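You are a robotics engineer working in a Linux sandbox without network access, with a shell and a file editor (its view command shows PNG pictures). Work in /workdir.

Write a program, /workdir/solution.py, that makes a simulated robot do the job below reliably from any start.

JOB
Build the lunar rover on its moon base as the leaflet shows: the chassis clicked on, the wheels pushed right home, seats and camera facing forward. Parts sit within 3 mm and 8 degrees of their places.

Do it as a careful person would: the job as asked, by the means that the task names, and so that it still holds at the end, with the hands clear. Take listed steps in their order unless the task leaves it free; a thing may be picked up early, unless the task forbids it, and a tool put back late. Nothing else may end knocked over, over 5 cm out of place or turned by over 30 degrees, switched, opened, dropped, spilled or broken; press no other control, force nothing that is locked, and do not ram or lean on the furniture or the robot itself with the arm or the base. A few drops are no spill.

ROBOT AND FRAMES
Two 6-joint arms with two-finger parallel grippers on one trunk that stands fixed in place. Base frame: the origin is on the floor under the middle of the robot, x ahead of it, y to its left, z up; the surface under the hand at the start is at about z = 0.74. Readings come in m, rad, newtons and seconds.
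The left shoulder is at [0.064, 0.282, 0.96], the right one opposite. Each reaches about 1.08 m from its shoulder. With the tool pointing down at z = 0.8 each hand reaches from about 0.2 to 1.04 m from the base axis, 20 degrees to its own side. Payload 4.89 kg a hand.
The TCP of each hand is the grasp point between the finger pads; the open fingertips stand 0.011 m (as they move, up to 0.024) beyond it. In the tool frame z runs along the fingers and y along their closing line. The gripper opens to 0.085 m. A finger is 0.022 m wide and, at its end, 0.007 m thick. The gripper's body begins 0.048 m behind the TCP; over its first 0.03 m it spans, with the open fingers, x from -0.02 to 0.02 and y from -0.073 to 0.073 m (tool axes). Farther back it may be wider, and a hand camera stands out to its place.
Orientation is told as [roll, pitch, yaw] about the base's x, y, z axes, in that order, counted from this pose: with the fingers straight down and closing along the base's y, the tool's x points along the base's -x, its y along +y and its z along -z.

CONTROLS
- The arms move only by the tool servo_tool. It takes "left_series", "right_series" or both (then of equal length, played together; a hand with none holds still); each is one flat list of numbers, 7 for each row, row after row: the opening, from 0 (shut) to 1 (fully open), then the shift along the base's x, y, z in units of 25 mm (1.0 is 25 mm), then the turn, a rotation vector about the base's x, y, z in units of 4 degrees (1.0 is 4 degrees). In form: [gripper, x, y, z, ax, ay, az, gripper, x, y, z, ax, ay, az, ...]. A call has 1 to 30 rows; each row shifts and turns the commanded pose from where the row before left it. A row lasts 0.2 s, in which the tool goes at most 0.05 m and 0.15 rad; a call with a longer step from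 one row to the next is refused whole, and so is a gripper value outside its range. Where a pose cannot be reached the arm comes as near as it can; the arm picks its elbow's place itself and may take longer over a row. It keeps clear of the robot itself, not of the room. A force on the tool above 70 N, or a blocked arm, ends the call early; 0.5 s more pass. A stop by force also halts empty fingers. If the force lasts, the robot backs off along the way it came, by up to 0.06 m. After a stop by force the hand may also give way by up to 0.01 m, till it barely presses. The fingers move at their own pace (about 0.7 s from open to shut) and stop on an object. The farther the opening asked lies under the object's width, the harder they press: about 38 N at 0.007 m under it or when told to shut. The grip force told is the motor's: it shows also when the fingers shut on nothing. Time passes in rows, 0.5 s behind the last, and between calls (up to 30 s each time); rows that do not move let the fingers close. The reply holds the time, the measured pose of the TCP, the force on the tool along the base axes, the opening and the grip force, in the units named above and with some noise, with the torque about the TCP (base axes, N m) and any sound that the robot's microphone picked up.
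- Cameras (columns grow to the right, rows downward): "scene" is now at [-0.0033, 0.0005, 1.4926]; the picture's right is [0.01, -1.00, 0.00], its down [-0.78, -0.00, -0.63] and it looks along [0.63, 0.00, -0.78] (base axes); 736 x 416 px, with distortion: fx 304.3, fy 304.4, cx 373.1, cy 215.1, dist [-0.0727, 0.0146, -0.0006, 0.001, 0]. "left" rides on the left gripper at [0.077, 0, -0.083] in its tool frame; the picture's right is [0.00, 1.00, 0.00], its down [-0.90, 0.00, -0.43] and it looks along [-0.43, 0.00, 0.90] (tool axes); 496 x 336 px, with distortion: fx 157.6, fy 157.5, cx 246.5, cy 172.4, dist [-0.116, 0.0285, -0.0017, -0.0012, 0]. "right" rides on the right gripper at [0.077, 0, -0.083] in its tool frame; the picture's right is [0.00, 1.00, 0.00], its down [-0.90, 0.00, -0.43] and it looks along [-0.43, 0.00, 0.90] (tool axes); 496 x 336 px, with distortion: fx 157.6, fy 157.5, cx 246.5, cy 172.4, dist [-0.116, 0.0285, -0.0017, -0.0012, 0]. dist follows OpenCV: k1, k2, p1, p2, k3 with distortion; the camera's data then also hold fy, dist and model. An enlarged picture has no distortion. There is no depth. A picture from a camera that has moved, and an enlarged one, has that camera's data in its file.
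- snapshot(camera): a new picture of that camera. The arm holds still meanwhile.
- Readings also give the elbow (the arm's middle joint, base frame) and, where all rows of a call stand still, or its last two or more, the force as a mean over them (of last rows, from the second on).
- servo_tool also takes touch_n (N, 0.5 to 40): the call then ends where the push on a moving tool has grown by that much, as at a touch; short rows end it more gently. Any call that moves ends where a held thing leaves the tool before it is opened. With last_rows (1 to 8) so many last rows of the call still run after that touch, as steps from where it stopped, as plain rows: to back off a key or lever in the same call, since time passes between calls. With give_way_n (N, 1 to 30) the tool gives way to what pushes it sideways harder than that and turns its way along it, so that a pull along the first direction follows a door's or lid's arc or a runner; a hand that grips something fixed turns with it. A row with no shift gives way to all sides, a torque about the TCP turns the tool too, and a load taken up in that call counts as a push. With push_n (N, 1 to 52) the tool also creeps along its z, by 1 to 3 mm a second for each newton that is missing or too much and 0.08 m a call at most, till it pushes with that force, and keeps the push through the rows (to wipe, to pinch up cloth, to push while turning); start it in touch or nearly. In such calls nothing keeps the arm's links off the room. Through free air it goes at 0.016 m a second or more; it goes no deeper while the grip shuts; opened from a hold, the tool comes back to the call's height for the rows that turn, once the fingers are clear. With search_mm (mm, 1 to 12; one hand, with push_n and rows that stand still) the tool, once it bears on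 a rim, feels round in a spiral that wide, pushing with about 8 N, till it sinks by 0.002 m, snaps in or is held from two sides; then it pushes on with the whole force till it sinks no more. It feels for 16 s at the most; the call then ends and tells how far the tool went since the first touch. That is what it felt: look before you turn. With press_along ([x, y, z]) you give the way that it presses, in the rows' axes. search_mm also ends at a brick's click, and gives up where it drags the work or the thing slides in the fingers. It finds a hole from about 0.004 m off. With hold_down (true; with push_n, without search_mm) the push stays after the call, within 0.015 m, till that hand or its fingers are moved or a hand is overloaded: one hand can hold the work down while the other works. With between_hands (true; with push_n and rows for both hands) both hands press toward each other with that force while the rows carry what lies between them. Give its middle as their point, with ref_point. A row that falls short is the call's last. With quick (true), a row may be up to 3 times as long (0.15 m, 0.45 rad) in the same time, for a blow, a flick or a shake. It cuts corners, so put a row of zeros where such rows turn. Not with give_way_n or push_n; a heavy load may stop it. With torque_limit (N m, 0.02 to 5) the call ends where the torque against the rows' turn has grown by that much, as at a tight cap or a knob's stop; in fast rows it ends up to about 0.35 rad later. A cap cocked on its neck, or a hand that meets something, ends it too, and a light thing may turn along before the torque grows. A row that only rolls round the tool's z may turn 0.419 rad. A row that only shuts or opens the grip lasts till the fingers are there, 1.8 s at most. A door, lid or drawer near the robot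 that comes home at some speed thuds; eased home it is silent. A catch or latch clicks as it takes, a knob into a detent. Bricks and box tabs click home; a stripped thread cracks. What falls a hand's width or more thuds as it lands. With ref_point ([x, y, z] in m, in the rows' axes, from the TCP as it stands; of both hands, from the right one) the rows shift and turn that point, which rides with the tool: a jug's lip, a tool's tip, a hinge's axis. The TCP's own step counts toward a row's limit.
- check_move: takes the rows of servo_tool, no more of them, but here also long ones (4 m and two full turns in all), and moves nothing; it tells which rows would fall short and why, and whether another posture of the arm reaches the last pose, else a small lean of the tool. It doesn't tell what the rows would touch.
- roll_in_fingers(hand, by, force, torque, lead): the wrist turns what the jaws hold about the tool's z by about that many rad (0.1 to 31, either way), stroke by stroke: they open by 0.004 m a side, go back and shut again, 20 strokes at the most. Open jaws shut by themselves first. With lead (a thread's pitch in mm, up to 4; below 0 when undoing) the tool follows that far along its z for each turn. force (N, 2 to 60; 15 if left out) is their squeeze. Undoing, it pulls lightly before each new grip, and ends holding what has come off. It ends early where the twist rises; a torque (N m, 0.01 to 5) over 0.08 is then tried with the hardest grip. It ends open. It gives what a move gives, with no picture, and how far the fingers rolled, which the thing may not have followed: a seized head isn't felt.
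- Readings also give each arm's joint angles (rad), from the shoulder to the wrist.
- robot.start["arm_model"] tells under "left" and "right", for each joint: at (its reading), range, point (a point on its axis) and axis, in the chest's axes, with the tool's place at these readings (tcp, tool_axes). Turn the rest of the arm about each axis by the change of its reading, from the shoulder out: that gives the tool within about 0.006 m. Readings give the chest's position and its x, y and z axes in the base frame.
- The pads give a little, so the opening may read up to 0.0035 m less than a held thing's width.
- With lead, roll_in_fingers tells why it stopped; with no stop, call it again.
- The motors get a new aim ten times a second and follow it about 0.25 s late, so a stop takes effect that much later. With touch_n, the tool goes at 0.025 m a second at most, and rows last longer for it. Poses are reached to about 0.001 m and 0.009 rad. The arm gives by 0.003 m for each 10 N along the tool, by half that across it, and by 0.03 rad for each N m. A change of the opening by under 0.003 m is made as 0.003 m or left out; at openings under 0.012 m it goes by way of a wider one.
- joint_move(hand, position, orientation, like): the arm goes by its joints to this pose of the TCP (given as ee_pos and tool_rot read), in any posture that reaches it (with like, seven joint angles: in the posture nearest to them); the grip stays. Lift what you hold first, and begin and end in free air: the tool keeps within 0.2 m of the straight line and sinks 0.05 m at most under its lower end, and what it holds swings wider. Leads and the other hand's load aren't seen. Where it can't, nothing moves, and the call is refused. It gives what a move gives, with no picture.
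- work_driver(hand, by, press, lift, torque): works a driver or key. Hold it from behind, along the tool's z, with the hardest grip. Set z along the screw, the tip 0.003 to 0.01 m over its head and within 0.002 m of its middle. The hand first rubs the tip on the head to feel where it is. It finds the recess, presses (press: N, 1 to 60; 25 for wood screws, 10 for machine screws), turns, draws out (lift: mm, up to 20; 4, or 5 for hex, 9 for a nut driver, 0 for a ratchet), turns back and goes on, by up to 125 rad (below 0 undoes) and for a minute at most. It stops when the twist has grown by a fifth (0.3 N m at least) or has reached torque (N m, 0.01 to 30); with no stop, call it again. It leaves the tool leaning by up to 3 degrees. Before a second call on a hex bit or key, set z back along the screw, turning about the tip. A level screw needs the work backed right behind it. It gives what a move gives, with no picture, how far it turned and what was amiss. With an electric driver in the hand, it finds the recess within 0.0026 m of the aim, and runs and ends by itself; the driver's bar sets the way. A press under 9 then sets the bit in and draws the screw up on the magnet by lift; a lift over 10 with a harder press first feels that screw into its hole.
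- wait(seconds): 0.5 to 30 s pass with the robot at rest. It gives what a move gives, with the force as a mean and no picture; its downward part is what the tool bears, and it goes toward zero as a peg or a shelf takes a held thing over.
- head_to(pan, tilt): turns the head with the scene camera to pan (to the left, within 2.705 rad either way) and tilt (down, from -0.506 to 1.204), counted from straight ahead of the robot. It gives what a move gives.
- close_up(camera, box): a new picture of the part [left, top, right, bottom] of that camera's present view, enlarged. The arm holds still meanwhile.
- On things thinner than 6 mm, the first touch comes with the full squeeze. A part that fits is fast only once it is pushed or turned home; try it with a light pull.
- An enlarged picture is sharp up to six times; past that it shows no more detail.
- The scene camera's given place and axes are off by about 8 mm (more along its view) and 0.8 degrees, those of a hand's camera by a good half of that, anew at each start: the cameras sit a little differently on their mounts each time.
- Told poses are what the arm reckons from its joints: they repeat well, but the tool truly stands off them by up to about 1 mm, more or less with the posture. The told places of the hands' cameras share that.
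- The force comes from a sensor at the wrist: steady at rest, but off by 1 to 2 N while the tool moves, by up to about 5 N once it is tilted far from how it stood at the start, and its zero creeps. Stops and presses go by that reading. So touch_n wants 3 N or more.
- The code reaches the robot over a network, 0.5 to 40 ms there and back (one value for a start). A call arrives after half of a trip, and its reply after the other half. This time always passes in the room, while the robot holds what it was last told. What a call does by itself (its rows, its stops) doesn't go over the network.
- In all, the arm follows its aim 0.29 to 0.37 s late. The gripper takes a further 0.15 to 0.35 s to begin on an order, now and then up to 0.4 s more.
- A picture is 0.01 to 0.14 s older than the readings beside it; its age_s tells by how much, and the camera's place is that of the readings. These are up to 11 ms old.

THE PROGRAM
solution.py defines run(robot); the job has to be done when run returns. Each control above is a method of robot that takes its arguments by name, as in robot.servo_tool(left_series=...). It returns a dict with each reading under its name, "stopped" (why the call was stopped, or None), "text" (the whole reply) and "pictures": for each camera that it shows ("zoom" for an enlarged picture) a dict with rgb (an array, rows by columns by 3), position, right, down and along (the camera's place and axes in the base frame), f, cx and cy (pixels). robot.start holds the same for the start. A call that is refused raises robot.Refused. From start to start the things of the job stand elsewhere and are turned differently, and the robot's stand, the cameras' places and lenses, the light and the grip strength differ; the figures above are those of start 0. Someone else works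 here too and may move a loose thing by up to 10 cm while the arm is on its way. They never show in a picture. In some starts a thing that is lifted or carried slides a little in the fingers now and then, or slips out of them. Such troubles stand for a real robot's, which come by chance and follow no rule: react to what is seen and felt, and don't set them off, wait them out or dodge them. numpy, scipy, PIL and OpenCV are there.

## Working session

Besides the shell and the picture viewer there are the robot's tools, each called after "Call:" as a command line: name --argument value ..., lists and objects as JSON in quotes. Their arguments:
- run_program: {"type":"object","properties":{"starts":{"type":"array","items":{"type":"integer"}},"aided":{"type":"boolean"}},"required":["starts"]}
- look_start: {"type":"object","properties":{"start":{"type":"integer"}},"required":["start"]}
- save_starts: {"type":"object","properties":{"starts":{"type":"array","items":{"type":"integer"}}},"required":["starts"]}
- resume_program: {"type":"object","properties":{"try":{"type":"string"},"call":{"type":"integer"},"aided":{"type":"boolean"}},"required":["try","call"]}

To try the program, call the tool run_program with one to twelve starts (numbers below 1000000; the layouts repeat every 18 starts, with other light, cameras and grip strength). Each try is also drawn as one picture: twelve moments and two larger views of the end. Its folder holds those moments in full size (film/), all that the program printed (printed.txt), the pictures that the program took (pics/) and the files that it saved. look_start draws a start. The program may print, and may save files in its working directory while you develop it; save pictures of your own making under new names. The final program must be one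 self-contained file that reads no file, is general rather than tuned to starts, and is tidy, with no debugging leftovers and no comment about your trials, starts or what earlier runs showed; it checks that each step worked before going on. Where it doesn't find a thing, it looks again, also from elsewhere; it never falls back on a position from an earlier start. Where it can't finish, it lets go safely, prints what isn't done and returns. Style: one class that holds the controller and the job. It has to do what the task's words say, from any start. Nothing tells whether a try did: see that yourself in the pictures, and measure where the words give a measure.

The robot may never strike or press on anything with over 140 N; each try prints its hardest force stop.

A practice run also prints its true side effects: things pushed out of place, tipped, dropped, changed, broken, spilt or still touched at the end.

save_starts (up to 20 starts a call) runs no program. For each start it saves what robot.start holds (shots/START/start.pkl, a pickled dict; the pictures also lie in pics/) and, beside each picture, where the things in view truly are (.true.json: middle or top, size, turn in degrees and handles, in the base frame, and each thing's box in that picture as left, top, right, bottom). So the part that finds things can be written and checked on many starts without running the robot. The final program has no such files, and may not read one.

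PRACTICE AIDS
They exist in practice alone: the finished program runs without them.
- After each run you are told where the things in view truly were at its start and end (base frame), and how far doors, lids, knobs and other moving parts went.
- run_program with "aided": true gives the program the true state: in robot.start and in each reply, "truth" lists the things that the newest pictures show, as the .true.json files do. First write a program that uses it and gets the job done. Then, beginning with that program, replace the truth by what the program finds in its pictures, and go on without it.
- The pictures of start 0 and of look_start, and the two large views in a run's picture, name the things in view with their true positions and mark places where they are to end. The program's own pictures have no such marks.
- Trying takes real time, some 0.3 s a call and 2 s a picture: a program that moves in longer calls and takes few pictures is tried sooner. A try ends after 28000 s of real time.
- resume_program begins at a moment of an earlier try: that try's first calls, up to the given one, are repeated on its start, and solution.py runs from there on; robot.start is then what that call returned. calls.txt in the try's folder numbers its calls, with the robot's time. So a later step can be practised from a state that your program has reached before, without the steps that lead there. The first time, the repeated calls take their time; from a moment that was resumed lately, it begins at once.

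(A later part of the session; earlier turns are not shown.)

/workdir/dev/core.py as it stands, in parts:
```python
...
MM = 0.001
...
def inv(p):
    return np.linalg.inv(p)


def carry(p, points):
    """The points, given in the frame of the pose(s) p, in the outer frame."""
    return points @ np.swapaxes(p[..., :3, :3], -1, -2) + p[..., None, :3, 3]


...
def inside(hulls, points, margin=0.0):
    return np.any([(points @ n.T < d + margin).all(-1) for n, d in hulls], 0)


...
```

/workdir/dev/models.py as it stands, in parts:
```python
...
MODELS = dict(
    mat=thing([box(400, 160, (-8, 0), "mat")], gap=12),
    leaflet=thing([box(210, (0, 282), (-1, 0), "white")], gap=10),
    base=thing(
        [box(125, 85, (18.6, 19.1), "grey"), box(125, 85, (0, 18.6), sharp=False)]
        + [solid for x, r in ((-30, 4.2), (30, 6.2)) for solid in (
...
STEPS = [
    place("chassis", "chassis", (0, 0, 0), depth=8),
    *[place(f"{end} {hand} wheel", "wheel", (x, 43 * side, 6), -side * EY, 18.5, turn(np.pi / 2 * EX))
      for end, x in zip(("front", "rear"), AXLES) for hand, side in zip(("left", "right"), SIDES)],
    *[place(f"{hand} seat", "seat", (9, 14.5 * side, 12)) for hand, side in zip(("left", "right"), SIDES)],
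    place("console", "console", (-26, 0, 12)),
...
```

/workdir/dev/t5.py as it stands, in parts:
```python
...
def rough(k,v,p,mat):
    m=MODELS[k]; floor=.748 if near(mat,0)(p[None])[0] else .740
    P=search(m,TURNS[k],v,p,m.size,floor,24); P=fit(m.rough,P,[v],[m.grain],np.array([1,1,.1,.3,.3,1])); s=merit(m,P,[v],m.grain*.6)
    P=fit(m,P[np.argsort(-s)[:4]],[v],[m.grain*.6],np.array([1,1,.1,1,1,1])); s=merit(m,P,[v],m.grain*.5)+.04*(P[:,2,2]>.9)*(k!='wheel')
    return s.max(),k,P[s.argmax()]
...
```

```bash
cd /workdir/dev; cat plan.py; cat build.py; cat debug.py; cat drop.py; cat lg.sh
```

```text
from models import *

# ---------------------------------------------------------------- the hand and the arm

OPEN = 0.085
DOWN = np.diag([-1.0, 1.0, -1.0])
PICK_SPARE, RELEASE_SPARE, SQUEEZE = 8 * MM, 4 * MM, 3 * MM


def fingertip(width):
    """How far beyond the TCP the fingers end at this opening."""
    return np.sqrt(0.0567 ** 2 - (width / 2 - 0.0055) ** 2) - 0.032


def fingers(width, spare=0.0):
    """Boxes (tool frame) round the fingers as they open from width by spare, and round their way back."""
    tip, inner, outer = fingertip(width) / MM, width / 2 / MM, (width + spare) / 2 / MM
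    return [box(half, (side * inner, side * (outer + thick)), (-140, tip - back))
            for side in SIDES for half, thick, back in ((11, 7.5, 0), (11, 14, 7), (17, 34, 36))
            ] + [box(20, 58 + 0.36 * outer, (-140, -45))]


def gripper(width, spare=0.0):
    return fingers(width, spare) + [box((-52, 99), 16, (-140, -76)), box(40, 40, (-200, -88))]


def wrist(side, points, alongs):
    """For tools at these points and along these ways: the wrist's joints, and where the tool's x points at no roll."""
    shoulder, centre = np.array([0.06, 0.42 * side, 0.96]), points - 0.242 * alongs
    x, y, _ = np.moveaxis(centre - shoulder, -1, 0)
    bearing = np.arctan2(y, x) + side * np.arcsin(0.127 / np.maximum(np.hypot(x, y), 0.13))
    left = np.stack([-np.sin(bearing), np.cos(bearing), 0 * bearing], -1)
    back = unit(np.cross(left, alongs))
    joints = np.stack([centre, centre + 0.1 * back, centre + 0.1 * back + 0.127 * side * left], -2)
    return Record(joints=joints, back=back, stretch=np.linalg.norm(joints[..., 2, :] - shoulder, axis=-1))


def roll(side, tools):
    """The angle of the wrist's last joint for these poses of the tool."""
    back = wrist(side, tools[..., :3, 3], tools[..., :3, 2]).back
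    return np.arctan2(-np.sum(back * tools[..., :3, 1], -1), np.sum(back * tools[..., :3, 0], -1))


def route(side, stations, stride=0.035, swing=0.11):
    """The tool's poses, one to a row, through these stations, so that the wrist never has to roll past its end."""
    poses = []
    for start, end in zip(stations, stations[1:]):
        rolls = roll(side, np.array([start, end]))
        for count in itertools.count(1):
            t = np.linspace(0, 1, count + 1)[:, None]
            points, z = (1 - t) * start[:3, 3] + t * end[:3, 3], unit((1 - t) * start[:3, 2] + t * end[:3, 2])
            back, rolled = wrist(side, points, z).back, (1 - t) * rolls[0] + t * rolls[1]
            x = np.cos(rolled) * back + np.sin(rolled) * np.cross(z, back)
            leg = pose(np.stack([x, np.cross(z, x), z], -1), points)
            shifts, turns = differences(leg[:-1], leg[1:])
            if np.linalg.norm(shifts[0]) <= stride and np.linalg.norm(turns, axis=1).max() <= swing:
                break
        poses += list(leg[1:])
    return np.array(poses)


def differences(start, end):
    """The shifts and rotation vectors that lead from the start poses to the end poses."""
    turns = end[..., :3, :3] @ np.swapaxes(start[..., :3, :3], -1, -2)
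    return end[..., :3, 3] - start[..., :3, 3], Rotation.from_matrix(turns).as_rotvec()


def rows(poses, opening):
    """The rows of servo_tool that lead from the first pose through the others."""
    shifts, turns = differences(poses[:-1], poses[1:])
    return np.c_[np.full(len(shifts), np.clip(opening / OPEN, 0, 1)), shifts / 0.025, np.degrees(turns) / 4].ravel().tolist()


# ---------------------------------------------------------------- clearances and grasps

def over(slab, points, margin=0.0):
    """Which points lie over the mat or the base."""
    local = (points - slab.at[:3, 3]) @ slab.at[:3, :2]
    return (np.abs(local) < slab.model.solids[0].span[:2, 1] + margin).all(-1)


def ground(room, points, margin=0.0):
    """The height of the table, the mat or the base under these points."""
    height = np.full(np.shape(points)[:-1], TABLE)
    for slab in room.slabs:
        height = np.where(over(slab, points, margin), slab.at[2, 3] + slab.model.solids[0].span[2, 1], height)
    return height


def from_walls(room, points):
    return WALLS - np.abs(points[..., 1] - room.slabs[0].at[1, 3])


def gaps(solids, tools, points):
    """For each pose of the tool, how far its boxes stay from the points."""
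    local = np.ascontiguousarray(np.swapaxes(carry(inv(tools), points), 1, 2), np.float32)
    least = np.full(len(tools), 0.1)
    for solid in solids:
        centre, half = np.float32([solid.span.mean(1), np.diff(solid.span)[:, 0] / 2])[..., None]
        least = np.minimum(least, (np.abs(local - centre) - half).max(1).min(1, initial=0.1))
    return least


def clearance(room, solids, tools):
    """For each pose of the tool, how far its boxes stay from the things, the ground and the walls."""
    tips = carry(tools, np.concatenate([corners(solid) for solid in solids]))
    least = np.minimum(tips[..., 2] - ground(room, tips, 3 * MM), from_walls(room, tips)).min(1)
    for chunk in np.array_split(np.flatnonzero(least > 0), len(tools) // 40 + 1):
        if len(chunk):
            low, high = tips[chunk].min((0, 1)) - 0.03, tips[chunk].max((0, 1)) + 0.03
            near = room.points[((room.points > low) & (room.points < high)).all(1)]
            least[chunk] = np.minimum(least[chunk], gaps(solids, tools[chunk], near))
    return least


def strain(room, side, tools):
    """How awkward each pose of the tool is for the arm: endless where it is out of reach or in the way."""
    arm = wrist(side, tools[..., :3, 3], tools[..., :3, 2])
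    tilt, rolled = angle(tools[..., :3, 2], -EZ), np.abs(roll(side, tools))
    fine = (tilt < 63) & (rolled < 2.85) & (arm.stretch < 0.785) & (arm.stretch > 0.16)
    joints = arm.joints[fine]
    from_things = room.tree.query(joints, distance_upper_bound=0.1)[0]
    fine[fine] = np.min([from_things, joints[..., 2] - TABLE, from_walls(room, joints)], (0, -1), initial=1) > 0.08
    cost = (tilt / 35) ** 2 + (tilt / 55) ** 6 + 0.05 * rolled ** 2 + (np.maximum(arm.stretch - 0.6, 0) / 0.15) ** 2
    return np.where(fine, cost, np.inf)


def crowding(gap):
    return np.where(gap > 0.4 * MM, 4 * np.maximum(1 - gap / (4.5 * MM), 0) ** 2, np.inf)


@functools.cache
def grasps(kind):
    """For each grip of a part: its width and axis, the tool's poses in the part's frame, and how poorly each holds."""
    found = []
    for axis, patch in GRIPS[kind]:
        closing, centre, width = np.eye(3)[axis], patch.span.mean(1), np.ptp(patch.span[axis])
        cells = np.array(list(itertools.product(*(centre[[k]] if k == axis else steps(*patch.span[k], MM)
                                                  for k in range(3)))))
        tools, depths = [], []
        for bearing, y, aside, depth in itertools.product(
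                range(0, 360, 15), (closing, -closing), (-6, -3, 0, 3, 6), (-6, -4, -2, 0, 2, 4, 7, 10)):
            z = turn(np.radians(bearing) * closing) @ EZ
            x = np.cross(y, z)
            tools.append(pose(np.c_[x, y, z], centre + aside * MM * x + (depth * MM - fingertip(width)) * z))
            depths.append(depth - abs(aside) / 2)
        tools = np.array(tools)
        x, _, z = np.moveaxis(carry(inv(tools), cells), -1, 0)
        covered = np.clip(np.minimum(11 * MM - np.abs(x), fingertip(width) - z) / (4 * MM), 0, 1).sum(1)
        hold = np.minimum(covered / min(covered.max(), 220), 1)
        cost = 5 * (1 - hold) ** 2 + 0.04 * (10 - np.array(depths)) + 0.5 * len(found)
        good = (hold > 0.25) & (gaps(fingers(width + 2 * MM), tools, MODELS[kind].points) > 0.5 * MM)
        found.append(Record(width=width, axis=axis, tools=tools[good], cost=cost[good]))
    return found


def equals(kind, at):
    """The poses that show a part just as this one does; for a round one, among them one with a level y."""
    level_way = np.cross(EZ, at[:3, 2])
    if len(SAME[kind]) > 2 and np.linalg.norm(level_way) > 0.05:
        y = unit(level_way)
        at = pose(np.c_[np.cross(y, at[:3, 2]), y, at[:3, 2]], at[:3, 3])
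    return at @ SAME[kind]


def transfers(room, part, goals, run_up):
    """The ways to take a part and to bring it over the run-up to one of the goal poses, the best first.

    Grasps like those that were already tried on it count as worse.
    """
    found, kind, at = [], part.kind, part.at
    for grip in grasps(kind):
        ends = [poses[None] @ grip.tools[:, None] for poses in (equals(kind, at), goals)]
        costs = [np.array([strain(room, side, tools) for side in SIDES]) for tools in ends]
        for k, spare, offsets in ((0, PICK_SPARE, [0 * EZ]), (1, RELEASE_SPARE, [0 * EZ, run_up / 2, run_up])):
            possible = np.isfinite(costs[k] + costs[1 - k].min(2, keepdims=True)).any(0)
            gap = np.min([clearance(room, gripper(grip.width, spare), shift(offset) @ ends[k][possible])
                          for offset in offsets], 0)
            costs[k][:, possible] += crowding(gap)
        total = grip.cost + costs[0].min(2) + costs[1].min(2) - 2 * at[1, 3] * np.array(SIDES)[:, None]
        for held in part.tried:
            total += 0.7 * (np.abs(np.abs(grip.tools[:, :3, :3]) - np.abs(held[:3, :3].T)).max((1, 2)) < 0.35)
        for hand, (row, g) in enumerate(zip(total, total.argmin(1))):
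            if np.isfinite(row[g]):
                start, end = (cost[hand, g].argmin() for cost in costs)
                found.append(Record(cost=row[g], side=SIDES[hand], width=grip.width, axis=grip.axis, goal=goals[end],
                                    pick=ends[0][g, start], held=inv(grip.tools[g])))
    return sorted(found, key=lambda way: way.cost)


def surroundings(things):
    """What a moving hand has to keep clear of; the mat comes first."""
    points = np.concatenate([carry(t.at, t.model.points) for t in things if t.kind != "mat"])
    return Record(slabs=[t for t in things if t.kind in ("mat", "base")], points=points, tree=KDTree(points))


def free_spot(room, model, at):
    """A roomy point of the mat for a part, not far from where it is."""
    mat = room.slabs[0]
    grid = carry(mat.at, flat_grid(0.36, 0.12, 0.02))
    body = (model.rough.points - model.middle) @ at[:2, :3].T
    space = KDTree(np.r_[room.points, mat.woodwork][:, :2]).query(grid[:, None, :2] + body)[0].min(1)
    return grid[np.argmax(np.minimum(space, 0.05) - 0.05 * np.linalg.norm(grid - at[:3, 3], axis=1))]


def resting(model, turns, spot):
    """The poses, turned in these ways, in which a thing stands on a point."""
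    return pose(turns, spot - turns @ model.middle * [1, 1, 0] - np.outer((model.points @ turns[:, 2].T).min(0), EZ))


def layings(room, part):
    """The ways to put a part down in the open: upright, or so nearly that it rights itself, or else on a new side."""
    spot, present = free_spot(room, part.model, part.at), part.at[2, :3]
    sides = [EX + EZ, EX + EZ / 4] if part.kind == "dish" else [EY, -EY, -EX, EX]
    ups = [EZ + 0.4 * unit(present * [1, 1, 0]), *(side for side in sides if angle(side, present) > 40)]
    for up in [EZ] + ups * int(angle(present, EZ) > 35):
        turns = postures([up], 15)
        turns = turns[np.abs(turns[:, 0, 2]) < 0.3]
        if ways := transfers(room, part, resting(part.model, turns, spot), 0.01 * EZ):
            return ways
    return []


def dragging(room, part):
    """The best way, if any, to draw a part into the open with shut fingertips on its top."""
    points = carry(part.at, part.model.points)
    top = points[points[:, 2] > points[:, 2].max() - MM].mean(0)
    hindrances = KDTree(room.points[room.points[:, 2] > points[:, 2].min() + 3 * MM, :2])
    pull = max(0.04 * AROUND, key=lambda pull: sum(
        np.minimum(hindrances.query((points + share * pull)[:, :2])[0], 0.02).mean() for share in (0.25, 0.5, 1))
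        - 0.02 * np.linalg.norm(top + pull - room.slabs[0].at[:3, 3]))
    tools = pose(postures([EZ, *(EZ + 0.4 * AROUND), *(EZ + 0.8 * AROUND)], 30) @ DOWN, top) @ shift(0, 0, -fingertip(0))
    gap = np.min([clearance(room, gripper(0), shift(share * pull) @ tools) for share in (0, 0.5, 1)], 0)
    costs = np.array([strain(room, side, tools) for side in SIDES]) + crowding(gap)
    hand, best = np.unravel_index(costs.argmin(), costs.shape)
    return Record(side=SIDES[hand], tool=tools[best], pull=pull) if np.isfinite(costs.min()) else None


def passage(room, side, solids, start, goal):
    """The lowest way through free air from one pose of the tool to another."""
    best = None
    for rise, nearer in [(rise, 0) for rise in (0, 0.02, 0.045, 0.075, 0.11)] + [(0.05, 0.12), (0.15, 0.12), (0.25, 0)]:
        height = max(start[2, 3], goal[2, 3]) + rise
        first, last = (shift(0, 0, min(height - end[2, 3], 0.1 + rise)) @ end for end in (start, goal))
        across = route(side, [first, last])
        middle = shift(-nearer, 0, 0) @ across[len(across) // 2]
        tools = np.r_[[first], route(side, [first, middle, last], stride=0.015)]
        arm = wrist(side, tools[:, :3, 3], tools[:, :3, 2])
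        gap = min(clearance(room, solids, tools).min(), room.tree.query(arm.joints)[0].min() - 0.065,
                  0.81 - arm.stretch.max())
        if best is None or gap > best[0] + MM:
            best = gap, [first, middle, last, goal]
        if gap > 0.014:
            break
    return best[1]


def viewpoint(room, hand, point, bearing, dip, distance):
    """A pose of the tool from which its camera sees the point about along this bearing and dip (degrees)."""
    options = np.array(list(itertools.product(range(-60, 61, 15), (0, 10, 20, 30), (0, 0.03, 0.06, 0.1))))
    yaw, pitch = np.radians(bearing + options[:, 0]), np.radians(np.minimum(dip + options[:, 1], 88))
    sight = np.c_[np.cos(yaw) * np.cos(pitch), np.sin(yaw) * np.cos(pitch), -np.sin(pitch)]
    rots = turn(np.outer(yaw, EZ)) @ turn(np.outer(pitch - np.radians(76.5), EY)) @ DOWN
    tools = pose(rots, point - sight * (distance + options[:, 2:]) - rots @ hand.eye[:3, 3])
    cost = np.abs(options) @ [1 / 15, 1 / 10, 1 / 0.03] + 0.2 * strain(room, hand.side, tools)
    cost[clearance(room, gripper(hand.opening), tools) < 0.02] = np.inf
    return tools[cost.argmin()] if np.isfinite(cost.min()) else None
import sys,re
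out=[]
for n in('core','find','models','plan','see','job'):
    s=open(f'/workdir/dev/{n}.py').read()
    s=re.sub(r'^from (core|find|models|plan|see) import \*\n','',s,flags=re.M).replace('from scipy import sparse\n','')
    out.append(s.strip('\n'))
s='\n\n\n'.join(out).replace('from scipy.spatial import KDTree','from scipy import sparse\nfrom scipy.spatial import KDTree')+'\n'
s=re.sub(r'\n{4,}','\n\n\n',s)
for extra in sys.argv[1:]: s+='\n\n'+re.sub(r'^from job import \*\n','',open(f'/workdir/dev/{extra}.py').read(),flags=re.M)
open('/workdir/solution.py','w').write(s); compile(s,'s','exec'); print(len(s.split('\n')),'lines')
from job import *
import pickle, time, traceback, resource
np.set_printoptions(precision=2, suppress=True, linewidth=200)
_LOG = open('log.txt', 'w'); _T0 = time.time(); _VIEWS = []; _ME = []
def log(*a): print(f'{time.time()-_T0:4.0f} #{_CALLS[0]:3d}', *a, file=_LOG, flush=True)
_CALLS = [0]; _TRUTH = [None]
class _Robot:
    def __init__(s, r): s.r = r; s.start = r.start; s.Refused = r.Refused
    def __getattr__(s, n):
        def f(**k):
            out = getattr(s.r, n)(**k); _CALLS[0] += 1
            if out.get('truth'): _TRUTH[0] = out['truth']
            extra = [l for l in out['text'].split('\n') if n == 'servo_tool' and l and not l.startswith(('t:', 'left_', 'right_', 'chest', 'head', 'left joints', 'right joints', 'truth'))]
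            if extra and not (len(extra) == 1 and 'changed by as much' in extra[0]): log('   >', str(extra)[:330])
            return out
        return f
def _wrap(owner, name, after):
    fn = getattr(owner, name) if owner else globals()[name]
    def w(*a, **k):
        t = time.time(); r = fn(*a, **k); after(r, time.time() - t, *a, **k); return r
    setattr(owner, name, w) if owner else globals().__setitem__(name, w)
_KIND = dict(block='battery')
_MID = dict(seat=[0,0,19.5],console=[4,0,15],camera=[-6.5,0,19],chest=[0,0,10],battery=[0,0,15],roof=[0,0,7],mast=[0,0,36],dish=[0,0,15.5],wheel=[0,0,0],chassis=[0,0,12],base=[0,0,24])
def _err(kind, at):
    c = carry(at, np.array([_MID[kind]]) * MM)[0]
    ts = [t for t in _TRUTH[0] or [] if _KIND.get(t['name'].split()[-1], t['name'].split()[-1]) == kind]
    return f"err {np.round(min([(c - t['centre']) * 1e3 for t in ts], key=np.linalg.norm), 1)}" if ts else ''
def _name(model): return next((k for k in MODELS if MODELS[k] is model), 'rover')
B = RoverBuilder
_wrap(None, 'locate', lambda r, dt, room, kind, views, *a: len(views) > 1 and log(f' locate {kind} n{len(views)} m{r.merit:.2f} lead{r.lead:.2f} T{angle(r.at[:3,2],EZ):.0f}', centre(r) * 1e3, _err(kind, r.at), f'{dt:.1f}s'))
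_wrap(None, 'find_flat', lambda r, dt, kind, *a: log(f' flat {kind} {r[1]:.2f}', r[0][:3, 3] * 1e3))
_wrap(None, 'transfers', lambda r, dt, room, part, *a: log(f' plan {part.kind}', f"side{r[0].side} ax{r[0].axis} c{r[0].cost:.1f} tilt {angle(r[0].pick[:3,2],-EZ):.0f}/{angle((r[0].goal@inv(r[0].held))[:3,2],-EZ):.0f}" if r else 'NONE', f'{dt:.1f}s'))
_SUP = []
_wrap(None, 'support', lambda r, dt, m, p, *a: _SUP.append((float(r.max()), np.reshape(p, (-1, 4, 4))[r.argmax()])) or _SUP.__delitem__(slice(0, -4)))
def _inh(r, dt, model, at, view):
    tool = view.tool
    if r is None: return log(' in_fingers NONE', _SUP[-1][0])
    c = lambda P: carry(inv(tool) @ P, model.middle[None])[0] * 1e3
    sc = _LAST[0]
    log(f' held d{np.round(c(r)-c(at),1)} r{np.degrees(tool[:3,1] @ differences(at,r)[1]):.1f} sup {sc[0]:.2f}/{sc[1:6].max():.2f}/{sc[6:].max():.2f}', _err(_name(model), r))
_LAST = [None]
_wrap(None, 'support', lambda r, dt, *a: _LAST.__setitem__(0, r))
_wrap(None, 'realign', lambda r, dt, model, at, view, up=1: up != 1 and log(f' realign d{np.round((r[0]-at)[:3,3]*1e3,1)} s{r[1]:.2f}', _err(_name(model), r[0])))
_wrap(None, 'in_fingers', _inh)
_wrap(B, 'sight_rover', lambda r, dt, s, v, p: log(f' rover d{np.round((carry(_SUP[-1][1],p[None])[0]-p)*1e3,1)[:2]} yaw{np.degrees(_SUP[-1][1][1,0]):.2f} sup {_SUP[-1][0]:.2f}', _err('base', s.base.at)))
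_FIT = [None]
_wrap(None, 'fit', lambda r, dt, *a: _FIT.__setitem__(0, r[0]))
_wrap(B, 'in_place', lambda r, dt, s, part, step, v: (len(v) == 1 or not r) and log(f" in_place {step.name} n{len(v)} {r}", _LAST[0]))
_wrap(B, 'calibrate_hand', lambda r, dt, s, h: log('calib', h.name, h.mount[:3, 3] * 1e3, _err('base', s.base.at)))
_wrap(B, 'spot', lambda r, dt, s, v, n, reg: log('spot', n, f'{dt:.0f}s', ' '.join(f"{p.kind}{'' if p.at is None else np.round(centre(p)[:2]*1e3).astype(int)}" for p in s.parts if not p.step), 'mem', resource.getrusage(0).ru_maxrss // 1000))
_wrap(B, 'take', lambda r, dt, s, part, way: log(f" took {part.kind} w{s.now[s.hands[way.side].name+'_width']*1e3:.1f} f{s.now[s.hands[way.side].name+'_finger_force']}"))
def _play(r, dt, s, hand, poses, **o):
    if o and (r or 'push_n' in o):
        rel = (inv(s.base.at) @ s.tool(hand) @ (hand.held if hand.load else shift(0, 0, fingertip(hand.opening))))[:3, 3] * 1e3 - [0, 0, 40]
        log('  contact', *o.values(), np.round(rel, 1), 'F', np.round(s.base.at[:3, :3].T @ s.now[hand.name + '_ft_force'], 1))
_wrap(B, 'play', _play)
_b = B.build
def _build(s, step): log('STEP', step.name); return _b(s, step)
B.build = _build
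_w = B.work
def _work(s):
    try: return _w(s)
    except Exception as e: log('SETBACK', repr(e), 'sup', _SUP and _SUP[-1][0], [f.name for f in traceback.extract_tb(e.__traceback__) if not f.name.startswith(('_', 'w'))]); raise
B.work = _work
_wrap(B, 'snap', lambda v, dt, s, hand, *a: _VIEWS.append(dict(call=_CALLS[0], rgb=v.rgb, f=v.f, centre=v.centre, told=v.told, camera=v.camera, tool=v.tool, opening=hand.opening, side=hand.side,
      held=hand.held if hand.load else None, load=hand.load and hand.load.kind, truth=_TRUTH[0], things=[(t.kind, t.at, bool(getattr(t, 'step', 0))) for t in s.things()])))
def run(robot):
    me = RoverBuilder(_Robot(robot))
    try: me.run()
    finally:
        log('END', [s.name for s in me.open_steps()], 't', me.now['t']); pickle.dump(_VIEWS, open('views.pkl', 'wb'))
_wrap(None, 'dragging', lambda r, dt, room, part: log(' plan drag', 'NONE' if r is None else f'SETBACK-like drag side{r.side} tilt 0/0', r and r.pull * 1e3))
_MER = [None]
_wrap(None, 'merit', lambda r, dt, *a: _MER.__setitem__(0, r))
_wrap(B, 'still_there', lambda r, dt, s, t, v: (t.kind == 'base' or not r) and log(f' still {t.kind} {r}', _MER[0][:1]))
import random as _random
_R = _random.Random(); _DROP = set(_R.sample(['wheel','seat','console','chest','camera','battery','roof','mast','dish'], 3)); _ARMED = [False]
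log('will drop', _DROP)
_p2 = B.play; _t2 = B.travel
def _travel(s, hand, goal, **k):
    _ARMED[0] = bool(hand.load) and hand.load.kind in _DROP
    try: return _t2(s, hand, goal, **k)
    finally: _ARMED[0] = False
def _play2(s, hand, poses, **o):
    if _ARMED[0] and hand.load and len(poses) > 3:
        _ARMED[0] = False; _DROP.discard(hand.load.kind)
        k = _R.choice([_R.randint(1, len(poses)), len(poses) - _R.randint(0, min(8, len(poses) - 1))]); _p2(s, hand, poses[:k], **o)
        at = s.tool(hand) @ hand.held
        log('SETBACK-DROP', hand.load.kind, k, len(poses), at[:3, 3] * 1e3, 'in base', (inv(s.base.at) @ at)[:3, 3] * 1e3)
        s.robot.servo_tool(**{hand.name + '_series': [min(1, (hand.opening + .009) / OPEN), 0, 0, 0, 0, 0, 0] * 3})
        return _p2(s, hand, [hand.aim] * 3)
    return _p2(s, hand, poses, **o)
B.travel = _travel; B.play = _play2
#!/bin/bash
grep -v " flat \| rover d" /workdir/runs/$1/log.txt | cut -c1-${2:-200}
```

```bash
cd /workdir/dev; ./lg.sh 029_start162 170 | awk '/SETBACK-DROP chest/{f=1} f' | head -90; cat models.py
```

```text
1619 #890 SETBACK-DROP chest 21 23 [654.71  36.7  851.49] in base [-54.7   -0.89 103.48]
1620 #892 SETBACK Setback('the chest slipped out of the fingers') sup 0.7095782887747862 ['build', 'push_on', 'travel', 'move', 'play']
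1627 #906  still base True [0.9]
1631 #906 spot () 3s chest camera[561 222] battery[488  -2] roof[ 769 -306] mast[ 453 -314] dish[ 579 -418] mem 419
1631 #906 STEP chest
1639 #912  locate chest n2 m0.74 lead0.09 T1 [656.18  36.49 810.02] err [ 1.2 -0.5  0. ] 3.9s
1648 #927  still base True [0.9]
1672 #927 spot ['chest'] 24s chest[836  29] camera[561 222] battery[488  -2] roof[ 769 -306] mast[ 453 -314] dish[ 579 -418] mem 419
1681 #931  locate chest n2 m0.48 lead0.16 T114 [838.28  29.61 759.66] err [183.3  -7.4 -50.3] 0.7s
1681 #931  plan chest NONE 0.1s
1682 #931  plan chest NONE 0.8s
1682 #931  plan chest NONE 0.5s
1682 #931  plan chest NONE 0.2s
1683 #931  plan chest NONE 0.2s
1683 #931  plan chest NONE 0.2s
1683 #931 SETBACK Setback("the chest can't be gripped where it lies") sup 0.6816117502816545 ['build']
1691 #947  still base True [0.9]
1695 #947 spot () 3s chest camera[561 222] battery[488  -2] roof[ 769 -306] mast[ 453 -314] dish[ 579 -418] mem 419
1695 #947 STEP chest
1702 #960  still base True [0.9]
1727 #960 spot ['chest'] 25s chest[842  63] camera[561 222] battery[488  -2] roof[ 769 -306] mast[ 453 -314] dish[ 579 -418] mem 419
1736 #964  locate chest n2 m0.48 lead0.07 T151 [841.58  61.12 755.26] err [186.6  24.1 -54.7] 0.7s
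1737 #964  plan chest NONE 0.1s
1737 #964  plan chest NONE 0.8s
1738 #964  plan chest NONE 0.5s
1738 #964  plan chest NONE 0.2s
1738 #964  plan chest NONE 0.2s
1738 #964  plan chest NONE 0.2s
1739 #964  plan chest NONE 0.2s
1739 #964 SETBACK Setback("the chest can't be gripped where it lies") sup 0.6184169516188405 ['build']
1747 #979  still base True [0.9]
1751 #979 spot () 4s chest camera[561 222] battery[488  -2] roof[ 769 -306] mast[ 453 -314] dish[ 579 -418] mem 420
1751 #979 STEP chest
1758 #992  still base True [0.9]
1783 #992 spot ['chest'] 24s chest[746  85] camera[561 222] battery[488  -2] roof[ 769 -306] mast[ 453 -314] dish[ 579 -418] mem 420
1793 #996  locate chest n2 m0.30 lead0.02 T87 [733.57  83.77 754.59] err [ 78.6  46.8 -55.4] 1.9s
1800 #1010  still base True [0.9]
1827 #1010 spot ['chest'] 27s chest[705  84] camera[561 222] battery[488  -2] roof[ 769 -306] mast[ 453 -314] dish[ 579 -418] mem 421
1842 #1018  locate chest n2 m0.73 lead0.41 T1 [655.71  36.94 810.12] err [ 0.7 -0.1  0.1] 4.8s
1850 #1032  still base True [0.9]
1875 #1032 spot ['chest'] 24s chest[705 -26] camera[561 222] battery[488  -2] roof[ 769 -306] mast[ 453 -314] dish[ 579 -418] mem 421
1888 #1039  locate chest n2 m0.39 lead0.04 T34 [659.42  38.59 812.43] err [4.4 1.6 2.4] 3.9s
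1897 #1041  locate chest n3 m0.67 lead0.43 T0 [655.43  36.39 810.27] err [ 0.4 -0.6  0.3] 7.0s
1902 #1045  locate roof n2 m0.64 lead0.22 T28 [ 774.07 -308.61  754.9 ] err [ 0.  -0.6 -0.2] 1.2s
1910 #1059  still base True [0.9]
1934 #1059 spot ['chest'] 23s chest[672  37] camera[561 222] battery[488  -2] roof[ 774 -309] mast[ 453 -314] dish[ 579 -418] mem 424
1947 #1064  locate chest n2 m0.76 lead0.12 T1 [656.02  36.63 810.37] err [ 1.  -0.4  0.4] 4.2s
1966 #1066 spot ['chest'] 15s chest[728  38] camera[561 222] battery[488  -2] roof[ 774 -309] mast[ 453 -314] dish[ 579 -418] mem 424
1975 #1070  locate chest n2 m0.76 lead0.43 T1 [656.04  36.82 810.29] err [ 1.  -0.2  0.3] 3.5s
1993 #1072 spot ['chest'] 16s chest[845  18] camera[561 222] battery[488  -2] roof[ 774 -309] mast[ 453 -314] dish[ 579 -418] mem 424
2001 #1076  locate chest n2 m0.30 lead0.03 T96 [842.62  10.9  762.2 ] err [187.6 -26.1 -47.8] 0.7s
2013 #1080 spot ['chest'] 7s chest[824  60] camera[561 222] battery[488  -2] roof[ 774 -309] mast[ 453 -314] dish[ 579 -418] mem 424
2021 #1088  locate chest n2 m0.40 lead0.01 T58 [832.21  31.49 757.82] err [177.2  -5.5 -52.2] 1.0s
2024 #1091  locate chest n3 m0.45 lead0.14 T20 [833.35  32.86 755.1 ] err [178.3  -4.1 -54.9] 1.6s
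2025 #1091  plan chest NONE 0.2s
2025 #1091  plan chest side-1 ax0 c4.9 tilt 35/15 0.8s
2031 #1098  realign d[ 1.2 -0.2  0.1] s0.54 err [180.1  -3.5 -55. ]
2033 #1100   contact 5 [-66.9 167.9 -23.6] F [0.1 2.4 0.7]
2034 #1101   contact 5 [-66.8 168.4 -26. ] F [1.  2.3 0.7]
2034 #1101 SETBACK Setback('the fingers met something on the way to the chest') sup 0.5400321087958571 ['build', 'make_handy', 'take']
2044 #1121  still base True [0.9]
2044 #1121  still chest False [0.45]
2047 #1121 spot () 3s chest camera[561 222] battery[488  -2] roof[ 774 -309] mast[ 453 -314] dish[ 579 -418] mem 424
2047 #1121 STEP chest
2055 #1134  still base True [0.9]
2076 #1134 spot ['chest'] 20s chest[841 -71] camera[561 222] battery[488  -2] roof[ 774 -309] mast[ 453 -314] dish[ 579 -418] mem 431
2084 #1138  locate chest n2 m0.53 lead0.00 T90 [844.93 -45.1  757.42] err [189.9 -82.1 -52.6] 0.6s
2086 #1140  locate chest n3 m0.48 lead0.00 T89 [845.12 -45.47 756.99] err [190.1 -82.5 -53. ] 1.2s
2090 #1142  locate chest n4 m0.48 lead0.00 T90 [845.1  -45.35 757.03] err [190.1 -82.4 -53. ] 1.9s
2096 #1145  locate chest n5 m0.44 lead0.00 T90 [845.04 -45.19 757.04] err [190.  -82.2 -53. ] 2.8s
2104 #1159  still base True [0.9]
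2126 #1159 spot ['chest'] 21s chest[838 -42] camera[561 222] battery[488  -2] roof[ 774 -309] mast[ 453 -314] dish[ 579 -418] mem 435
2136 #1164  locate chest n2 m0.44 lead0.01 T152 [843.41 -42.14 755.26] err [188.4 -79.1 -54.7] 0.6s
2138 #1166  locate chest n3 m0.49 lead0.00 T91 [844.83 -45.49 757.42] err [189.8 -82.5 -52.6] 1.1s
2142 #1168  locate chest n4 m0.50 lead0.00 T91 [844.92 -45.47 757.32] err [189.9 -82.5 -52.7] 1.9s
2147 #1172  locate chest n5 m0.44 lead0.00 T91 [845.02 -45.5  757.16] err [190.  -82.5 -52.8] 2.6s
2156 #1188  still base True [0.9]
2178 #1188 spot ['chest'] 21s chest[843  63] camera[561 222] battery[488  -2] roof[ 774 -309] mast[ 453 -314] dish[ 579 -418] mem 443
2186 #1194  locate chest n2 m0.48 lead0.00 T152 [844.47  61.19 755.52] err [189.5  24.2 -54.5] 0.6s
2189 #1196  locate chest n3 m0.38 lead0.04 T159 [845.22  61.22 756.05] err [190.2  24.2 -54. ] 1.1s
2193 #1200  locate chest n4 m0.46 lead0.12 T152 [846.04  33.58 755.78] err [191.   -3.4 -54.2] 2.1s
2193 #1200  plan chest NONE 0.1s
2194 #1200  plan chest NONE 0.7s
2195 #1200  plan chest NONE 0.4s
2195 #1200  plan chest NONE 0.2s
2195 #1200  plan chest NONE 0.2s
2195 #1200  plan chest NONE 0.1s
2195 #1200  plan chest NONE 0.1s
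2195 #1200 SETBACK Setback("the chest can't be gripped where it lies") sup 0.6216977958174132 ['build']
2204 #1215  still base True [0.9]
from find import *

# ---------------------------------------------------------------- the kit (mm; +x is the rover's rear)

SOCKET = frame(3.3, 6.3, 0, -EZ)
PEGS = [(-86, 0), (-55, 0), (-26, 0), (9, -14.5), (9, 14.5), (52, 0)]
AXLES = (-64.4, 64.4)

MODELS = dict(
    mat=thing([box(400, 160, (-8, 0), "mat")], gap=12),
    leaflet=thing([box(210, (0, 282), (-1, 0), "white")], gap=10),
    base=thing(
        [box(125, 85, (18.6, 19.1), "grey"), box(125, 85, (0, 18.6), sharp=False)]
        + [solid for x, r in ((-30, 4.2), (30, 6.2)) for solid in (
            drum(2, (x, 0), (19.1, 40), 9, "black"), drum(2, (x, 0), (40, 47), r, "grey"),
            drum(2, (x, 0), (47, 48), (r, r - 1), "grey"))], gap=4),
    chassis=thing(
        [box(100, 28, (0, 12), "grey", 0.3), drum(2, (88, 0), (12, 23.5), 3.8, "black")]
        + [box((x - 3, x + 3), (y - 6, y + 6), (12, 19.5), "black") for x, y in PEGS]
        + [drum(1, (x, 6), (-y, y), r, sharp=False) for x in AXLES for y, r in ((34, 5.5), (52.5, 3.3))], gap=3),
    wheel=thing(
        [drum(2, (0, 0), (-7, 7), 24, "black"), drum(2, (0, 0), (-9, -7), (22.2, 24), "black"),
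         drum(2, (0, 0), (7, 9), (24, 22.2), "black"), drum(2, (0, 0), (-9.05, 9.05), 17.7, sharp=False),
         drum(2, (0, 0), (-9.1, 9.1), 8, "red", sharp=False)],
        [line for side in SIDES for r in (17.7, 8) for line in circle(9.1 * side, r)], gap=2.5),
    seat=thing(
        [box(12, 12.5, (0, 12), "navy", 0.3), box((7, 12), 12.5, (12, 39), "navy", 1)],
        SOCKET + [((7, -10, z + e), (7, 10, z + e), -EX) for z in (19, 26, 33) for e in (-1.4, 1.4)]),
    console=thing([box(7, 15, (0, 30), "black", 0.3), box((7, 14.5), 10, (25.1, 29.2), "red", 1)], SOCKET),
    chest=thing(
        [box(13, 18, (0, 20), "orange", 0.3)],
        SOCKET + [line for y in (-13.5, -10.5, 10.5, 13.5) for line in (
            ((-13, y, 20), (13, y, 20), EZ), ((13, y, 0), (13, y, 20), EX), ((-13, y, 0), (-13, y, 20), -EX))]),
    camera=thing(
        [box(7, 10, (0, 23), "white", 0.3), box((-14, 10), 10, (23, 37.7), "white", 0.4),
         drum(0, (0, 30.1), (-23, -14), 6.2, "black")], SOCKET),
    battery=thing([box(16, 19, (0, 22), "gold", 0.3), box(3, 6, (22, 29.5), "black")], SOCKET),
    roof=thing(
        [box(13, 23, (0, 11), "navy"), box(20, 28, (11, 13.7), "navy", sharp=False), box(20, 28, (13.7, 14.2), "navy")],
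        SOCKET + frame(18.4, 26.3, 14.2, EZ),
        fine_lines=[line for i in range(-2, 2) for j in range(-3, 3)
                    for line in cell(9.5 * i + 4.75, 8.9 * j + 4.45, 4.15, 3.85, 14.2)]),
    mast=thing(
        [drum(2, (0, 0), (0, 14), 10, "grey"), drum(2, (0, 0), (14, 18), (10, 6), "grey"),
         drum(2, (0, 0), (18, 62), 6, "grey"), drum(2, (0, 0), (62, 71.5), 3.5, "grey")], circle(0, 4.3)),
    dish=thing(
        [drum(2, (0, 0), (0, 12), 8, "white"), drum(2, (0, 0), (12, 17.2), (8, 24), "white"),
         drum(2, (0, 0), (17.2, 25.7), 24, "white"), drum(2, (0, 0), (25.7, 30.8), (2.3, 1.9), "red")], circle(0, 4)),
)

AROUND = np.c_[np.cos(np.arange(8) * np.pi / 4), np.sin(np.arange(8) * np.pi / 4), np.zeros(8)]
FACES = np.r_[np.eye(3), -np.eye(3)]


def leanings(ups):
    """These axis directions, and each of them leant over in eight ways, as on the mat's edge."""
    return [up + 0.38 * np.roll(way, np.abs(up).argmax() + 1) for up in ups for way in [0 * EZ, *AROUND]]


def meridian(last):
    return [(np.sin(t), 0, np.cos(t)) for t in np.radians(np.arange(0, last + 1, 10))]


TURNS = dict(
    chassis=postures(leanings([EZ])[:1], 5), wheel=postures(meridian(90), 10), mast=postures(meridian(130), 12),
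    dish=postures(meridian(180), 15), **{k: postures(leanings(FACES), 15) for k in ("seat", "console", "camera")},
    **{k: postures(leanings(FACES[[0, 1, 2, 5]]), 15) for k in ("chest", "battery", "roof")})

# The merit at which a part counts as seen from afar; those that a smaller one could be taken for come first.
SEEN = dict(chassis=0.6, dish=0.7, roof=0.58, wheel=0.52, chest=0.62, battery=0.68, camera=0.7, seat=0.63, console=0.64,
            mast=0.6)
LOOKALIKES = dict(seat=["roof"], console=["wheel"], camera=["dish"], battery=["chest"])

LEAFLET_TURNS = postures([EZ], 3)[75:106] @ turn(np.radians(70) * EX)

# The patches by which each part may be pinched: the closing axis, and the box between the pads.
GRIPS = dict(
    chassis=[(1, box(14, 28, (0, 12)))],
    wheel=[(1, box(1, 24, 7))],
    seat=[(axis, box(12, 12.5, (0, 12))) for axis in (0, 1)],
    console=[(1, box(7, 15, (0, 30))), (0, box((-7, 14.7), 9, (25.5, 29)))],
    chest=[(axis, box(13, 18, (0, 20))) for axis in (0, 1)],
    camera=[(1, box((-12, 9), 10, (18, 38))), (0, box((-23, 10), 4, (26, 34)))],
    battery=[(axis, box(16, 19, (0, 22))) for axis in (0, 1)],
    roof=[(axis, patch) for axis in (0, 1) for patch in (box(20, 28, (11, 14.2)), box(13, 23, (0, 10)))],
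    mast=[(1, box(1, 6, (28, 58)))],
    dish=[(1, box(1, 24, (17.2, 25.7)))],
)

# The turns that leave each part the same.
SAME = {kind: pose(postures([EZ], step)) for kind, step in dict(
    base=360, chassis=360, seat=360, console=360, camera=360, chest=180, battery=180, roof=180,
    wheel=15, mast=15, dish=15).items()}
SAME["wheel"] = np.r_[SAME["wheel"], SAME["wheel"] @ pose(turn(np.pi * EY))]


def place(name, kind, at, way=-EZ, depth=7.5, rot=np.eye(3), on=None):
    """Where a part belongs (given from the chassis' foot, kept from the base's), its way on, and how deep it goes."""
    return Record(name=name, kind=kind, home=pose(rot, np.add(at, (0, 0, 40)) * MM), way=way, depth=depth * MM, on=on,
                  slack=(3.6 if way[2] else 2.5) * MM)


STEPS = [
    place("chassis", "chassis", (0, 0, 0), depth=8),
    *[place(f"{end} {hand} wheel", "wheel", (x, 43 * side, 6), -side * EY, 18.5, turn(np.pi / 2 * EX))
      for end, x in zip(("front", "rear"), AXLES) for hand, side in zip(("left", "right"), SIDES)],
    *[place(f"{hand} seat", "seat", (9, 14.5 * side, 12)) for hand, side in zip(("left", "right"), SIDES)],
    place("console", "console", (-26, 0, 12)),
    place("chest", "chest", (-55, 0, 12)),
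    place("camera", "camera", (-86, 0, 12)),
    place("battery", "battery", (52, 0, 12)),
    place("roof", "roof", (52, 0, 34), on="battery"),
    place("mast", "mast", (88, 0, 12), depth=11.5),
    place("dish", "dish", (88, 0, 74), depth=9.5, on="mast"),
]
```

```bash
cd /workdir/dev; ./lg.sh 029_start175 170 | awk '/SETBACK-DROP camera/{f=1} f' | head -50; cat t29.py
```

```text
 527 #413 SETBACK-DROP camera 13 19 [618.55 160.63 851.13] in base [-110.81  -14.35  103.13]
 528 #415 SETBACK Setback('the camera slipped out of the fingers') sup 0.711378057178902 ['build', 'push_on', 'travel', 'move', 'play']
 538 #429  still base True [0.89]
 542 #429 spot () 3s camera[659 211] battery[446  60] roof[ 752 -218] mast[ 750 -141] dish[ 613 -269] mem 394
 553 #438 STEP camera
 561 #444  locate camera n2 m0.73 lead0.25 T91 [661.31 210.78 758.51] err [0.2 0.7 0.5] 3.4s
 565 #444  locate dish n2 m0.30 lead0.00 T52 [658.34 209.35 765.23] err [ 45.3 479.4   2.3] 3.3s
 565 #444  plan camera NONE 0.0s
 565 #444  plan camera NONE 0.4s
 565 #444  plan camera NONE 0.2s
 565 #444  plan camera NONE 0.1s
 566 #444  plan camera NONE 0.1s
 566 #444  plan camera NONE 0.1s
 566 #444  plan drag SETBACK-like drag side1 tilt 0/0 [-28.28  28.28   0.  ]
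 571 #447   contact 3 [-165.9   27.7  -20.3] F [0.4 0.2 1.6]
 575 #450 STEP camera
 580 #454  locate camera n2 m0.68 lead0.21 T91 [661.32 210.62 758.56] err [0.2 0.6 0.6] 2.1s
 582 #454  locate dish n2 m0.34 lead0.05 T66 [657.46 215.02 768.67] err [ 44.5 485.1   5.7] 1.9s
 582 #454  plan camera NONE 0.0s
 582 #454  plan camera NONE 0.5s
 583 #454  plan camera NONE 0.4s
 583 #454  plan camera NONE 0.2s
 583 #454  plan camera NONE 0.4s
 584 #454  plan camera NONE 0.4s
 584 #454  plan drag SETBACK-like drag side1 tilt 0/0 [-28.28  28.28   0.  ]
 588 #457   contact 3 [-166.6   28.8  -20.4] F [0.3 0.5 0.5]
 591 #460 STEP camera
 598 #465  locate camera n2 m0.67 lead0.20 T92 [661.26 210.71 758.86] err [0.1 0.7 0.9] 3.6s
 602 #465  locate dish n2 m0.34 lead0.06 T66 [657.55 214.72 768.5 ] err [ 44.6 484.8   5.5] 4.1s
 602 #465  plan camera NONE 0.1s
 603 #465  plan camera NONE 0.4s
 603 #465  plan camera NONE 0.2s
 603 #465  plan camera NONE 0.1s
 603 #465  plan camera NONE 0.2s
 603 #465  plan camera NONE 0.1s
 603 #465  plan drag SETBACK-like drag side1 tilt 0/0 [-28.28  28.28   0.  ]
 608 #468   contact 3 [-167.1   28.7  -20.1] F [1.  0.  0.8]
 611 #471 STEP camera
 617 #475  locate camera n2 m0.65 lead0.19 T92 [661.13 210.75 758.85] err [-0.   0.7  0.8] 3.4s
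 622 #475  locate dish n2 m0.35 lead0.06 T66 [657.4  214.78 768.45] err [ 44.5 484.8   5.5] 5.3s
 622 #475  plan camera NONE 0.1s
 624 #475  plan camera NONE 1.0s
 624 #475  plan camera NONE 0.4s
 624 #475  plan camera NONE 0.1s
 624 #475  plan camera NONE 0.1s
 624 #475  plan camera NONE 0.1s
 624 #475  plan drag SETBACK-like drag side1 tilt 0/0 [-28.28  28.28   0.  ]
 629 #478   contact 3 [-168.3   28.5  -20.3] F [-0.   0.1  1. ]
 633 #481 STEP camera
 637 #485  locate camera n2 m0.67 lead0.21 T91 [661.12 210.73 758.51] err [-0.   0.7  0.5] 1.9s
from rv import *
import scenes
from scenes import builder
np.set_printoptions(precision=3,suppress=True)
for name in ('L0','L5','L10','L16','019_start2','019_start6'):
    pic,mount,base,tr=pickle.load(open(f'/tmp/sc/{name}.pkl','rb'))
    me=builder(); me.base=Record(kind='base',model=MODELS['base'],at=base); me.scene_mount=mount
    v=as_view(pic,mount); v.hand=[]; me.find_stage(v)
    w=carry(inv(me.mat.at),me.mat.woodwork)[:,:2]
    print(name,len(w),sorted({(int(round(x*20)*5),int(round(y*20)*5)) for x,y in w if x>.15}))
V={v['call']:v for v in load('026_start120')}
v=V[568]; things=[Record(kind=k,model=MODELS[k],at=a,woodwork=np.zeros((0,3)),tried=[]) for k,a,_ in v['things']]
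part=next(t for t in things if t.kind=='console'); rest=[t for t in things if t is not part]; room=surroundings(rest)
views=[view(V[c]) for c in (566,568)]
for w in views: w.screens=w.hand+[(t.model,t.at) for t in rest if t.kind!='mat']
f=locate(room,'console',views,centre(part),.03,[.767],[part.at]); print(f.merit,f.lead); part.at=f.at
d=dragging(room,part); print(d.side,angle(d.tool[:3,2],-EZ),things[1].at[:3,:3].T@d.pull, inv(things[1].at)@part.at)
for run,calls,kind in (('026_start118',(795,797),'dish'),('026_start118',(839,841),'dish'),('026_start120',(613,615),'console'),('026_start120',(675,677),'console')):
    V=load(run); cs=np.array([v['call'] for v in V]); i=np.abs(cs-calls[1]).argmin(); vs=V[i-1:i+1]
    things=[Record(kind=k,model=MODELS[k],at=a) for k,a,_ in vs[1]['things']]; part=next(t for t in things if t.kind==kind); rest=[t for t in things if t is not part]; room=surroundings(rest)
    views=[view(v) for v in vs]
    for w in views: w.screens=w.hand+[(t.model,t.at) for t in rest if t.kind!='mat']
    f=locate(room,kind,views,centre(part),.03,[ground(room,centre(part))+k*.016 for k in range(3)],[part.at]); print(kind,f.merit,f.lead)
```

```bash
cd /workdir/dev; grep -n "def inside" -A8 core.py; cat > /tmp/a.py <<'E'
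from job import *
P=[Record(kind=s.kind,model=MODELS[s.kind],at=s.home) for s in STEPS]
for i,p in enumerate(P):
    pts=carry(p.at,p.model.rough.points)
    print(STEPS[i].name,len(pts),[round(sum(inside(t.model.hulls,carry(inv(t.at),pts),m*MM).mean() for t in P[:i]),2) for m in (1,0,-1)])
E
PYTHONPATH=.:$PYTHONPATH python /tmp/a.py; cat rv.py
```

```text
163:def inside(hulls, points, margin=0.0):
164-    return np.any([(points @ n.T < d + margin).all(-1) for n, d in hulls], 0)
165-
166-
167-def shape(solids, lines=(), gap=2.0):
168-    """A thing's model: its solids, and samples of its edges and its surface.
169-
170-    lines are printed borders: (start, end, the face's normal).
171-    """
chassis 579 [0, 0, 0]
front left wheel 305 [np.float64(0.05), np.float64(0.02), np.float64(0.0)]
front right wheel 305 [np.float64(0.05), np.float64(0.02), np.float64(0.0)]
rear left wheel 305 [np.float64(0.05), np.float64(0.02), np.float64(0.0)]
rear right wheel 305 [np.float64(0.05), np.float64(0.02), np.float64(0.0)]
left seat 202 [np.float64(0.21), np.float64(0.0), np.float64(0.0)]
right seat 202 [np.float64(0.21), np.float64(0.0), np.float64(0.0)]
console 172 [np.float64(0.22), np.float64(0.0), np.float64(0.0)]
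chest 206 [np.float64(0.25), np.float64(0.01), np.float64(0.0)]
camera 192 [np.float64(0.16), np.float64(0.0), np.float64(0.0)]
battery 228 [np.float64(0.28), np.float64(0.0), np.float64(0.0)]
roof 329 [np.float64(0.15), np.float64(0.13), np.float64(0.0)]
mast 121 [np.float64(0.24), np.float64(0.0), np.float64(0.0)]
dish 244 [np.float64(0.05), np.float64(0.0), np.float64(0.0)]
"""helpers to replay recorded hand views"""
from job import *
import pickle,glob
from mont import mont
def load(run):
    d=glob.glob(f'/workdir/runs/{run}*')[0]
    return pickle.load(open(d+'/views.pkl','rb'))
def view(v):
    w=Record(rgb=v['rgb'],f=v['f'],centre=v['centre'],told=v['told'],camera=v['camera'],levels={},screens=[],tool=v['tool'])
    w.hand=[(Record(hulls=[planes(s) for s in fingers(v['opening'])],solids=[]),v['tool'])]
    w.screens=list(w.hand)
    return w
def overlay(v,items=None,scale=2,extra=()):
    w=view(v)
    im=cv2.resize(np.ascontiguousarray(w.rgb),None,fx=scale,fy=scale,interpolation=cv2.INTER_CUBIC)
    if items is None:
        items=[(MODELS[k],at) for k,at,_ in v['things'] if k not in('mat','leaflet')]
        if v['load']: items.append((MODELS[v['load']],v['tool']@v['held']))
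    for i,(model,T) in enumerate(items):
        if not shows(w,carry(T,model.rough.points)).any(): continue
        w.screens=w.hand+[x for j,x in enumerate(items) if j!=i and shows(w,carry(x[1],x[0].rough.points)).any()]
        f=match_edges(model,T[None],level(w,T[:3,3],0),2.5)
        for uv,wt,s,m in zip(f.uv[0],f.weight[0],f.sure[0],f.miss[0]):
            if wt>0:
                p=((uv+0.5)*scale-0.5)*16
                cv2.circle(im,(int(p[0]),int(p[1])),16,(0,255,0) if s>0.4 and abs(m)<1.5 else (255,0,255),-1,cv2.LINE_AA,4)
    cv2.putText(im,str(v['call']),(5,20),0,0.7,(255,255,0),2)
    return im
if __name__=='__main__':
    import sys
    V={v['call']:v for v in load(sys.argv[1])}
    calls=[int(c) for c in sys.argv[2].split(',')]
    sc=float(sys.argv[3]) if len(sys.argv)>3 else 1.5
    mont([overlay(V[c],scale=sc) for c in calls],2 if sc>1 else 3,'/tmp/o.png')
```

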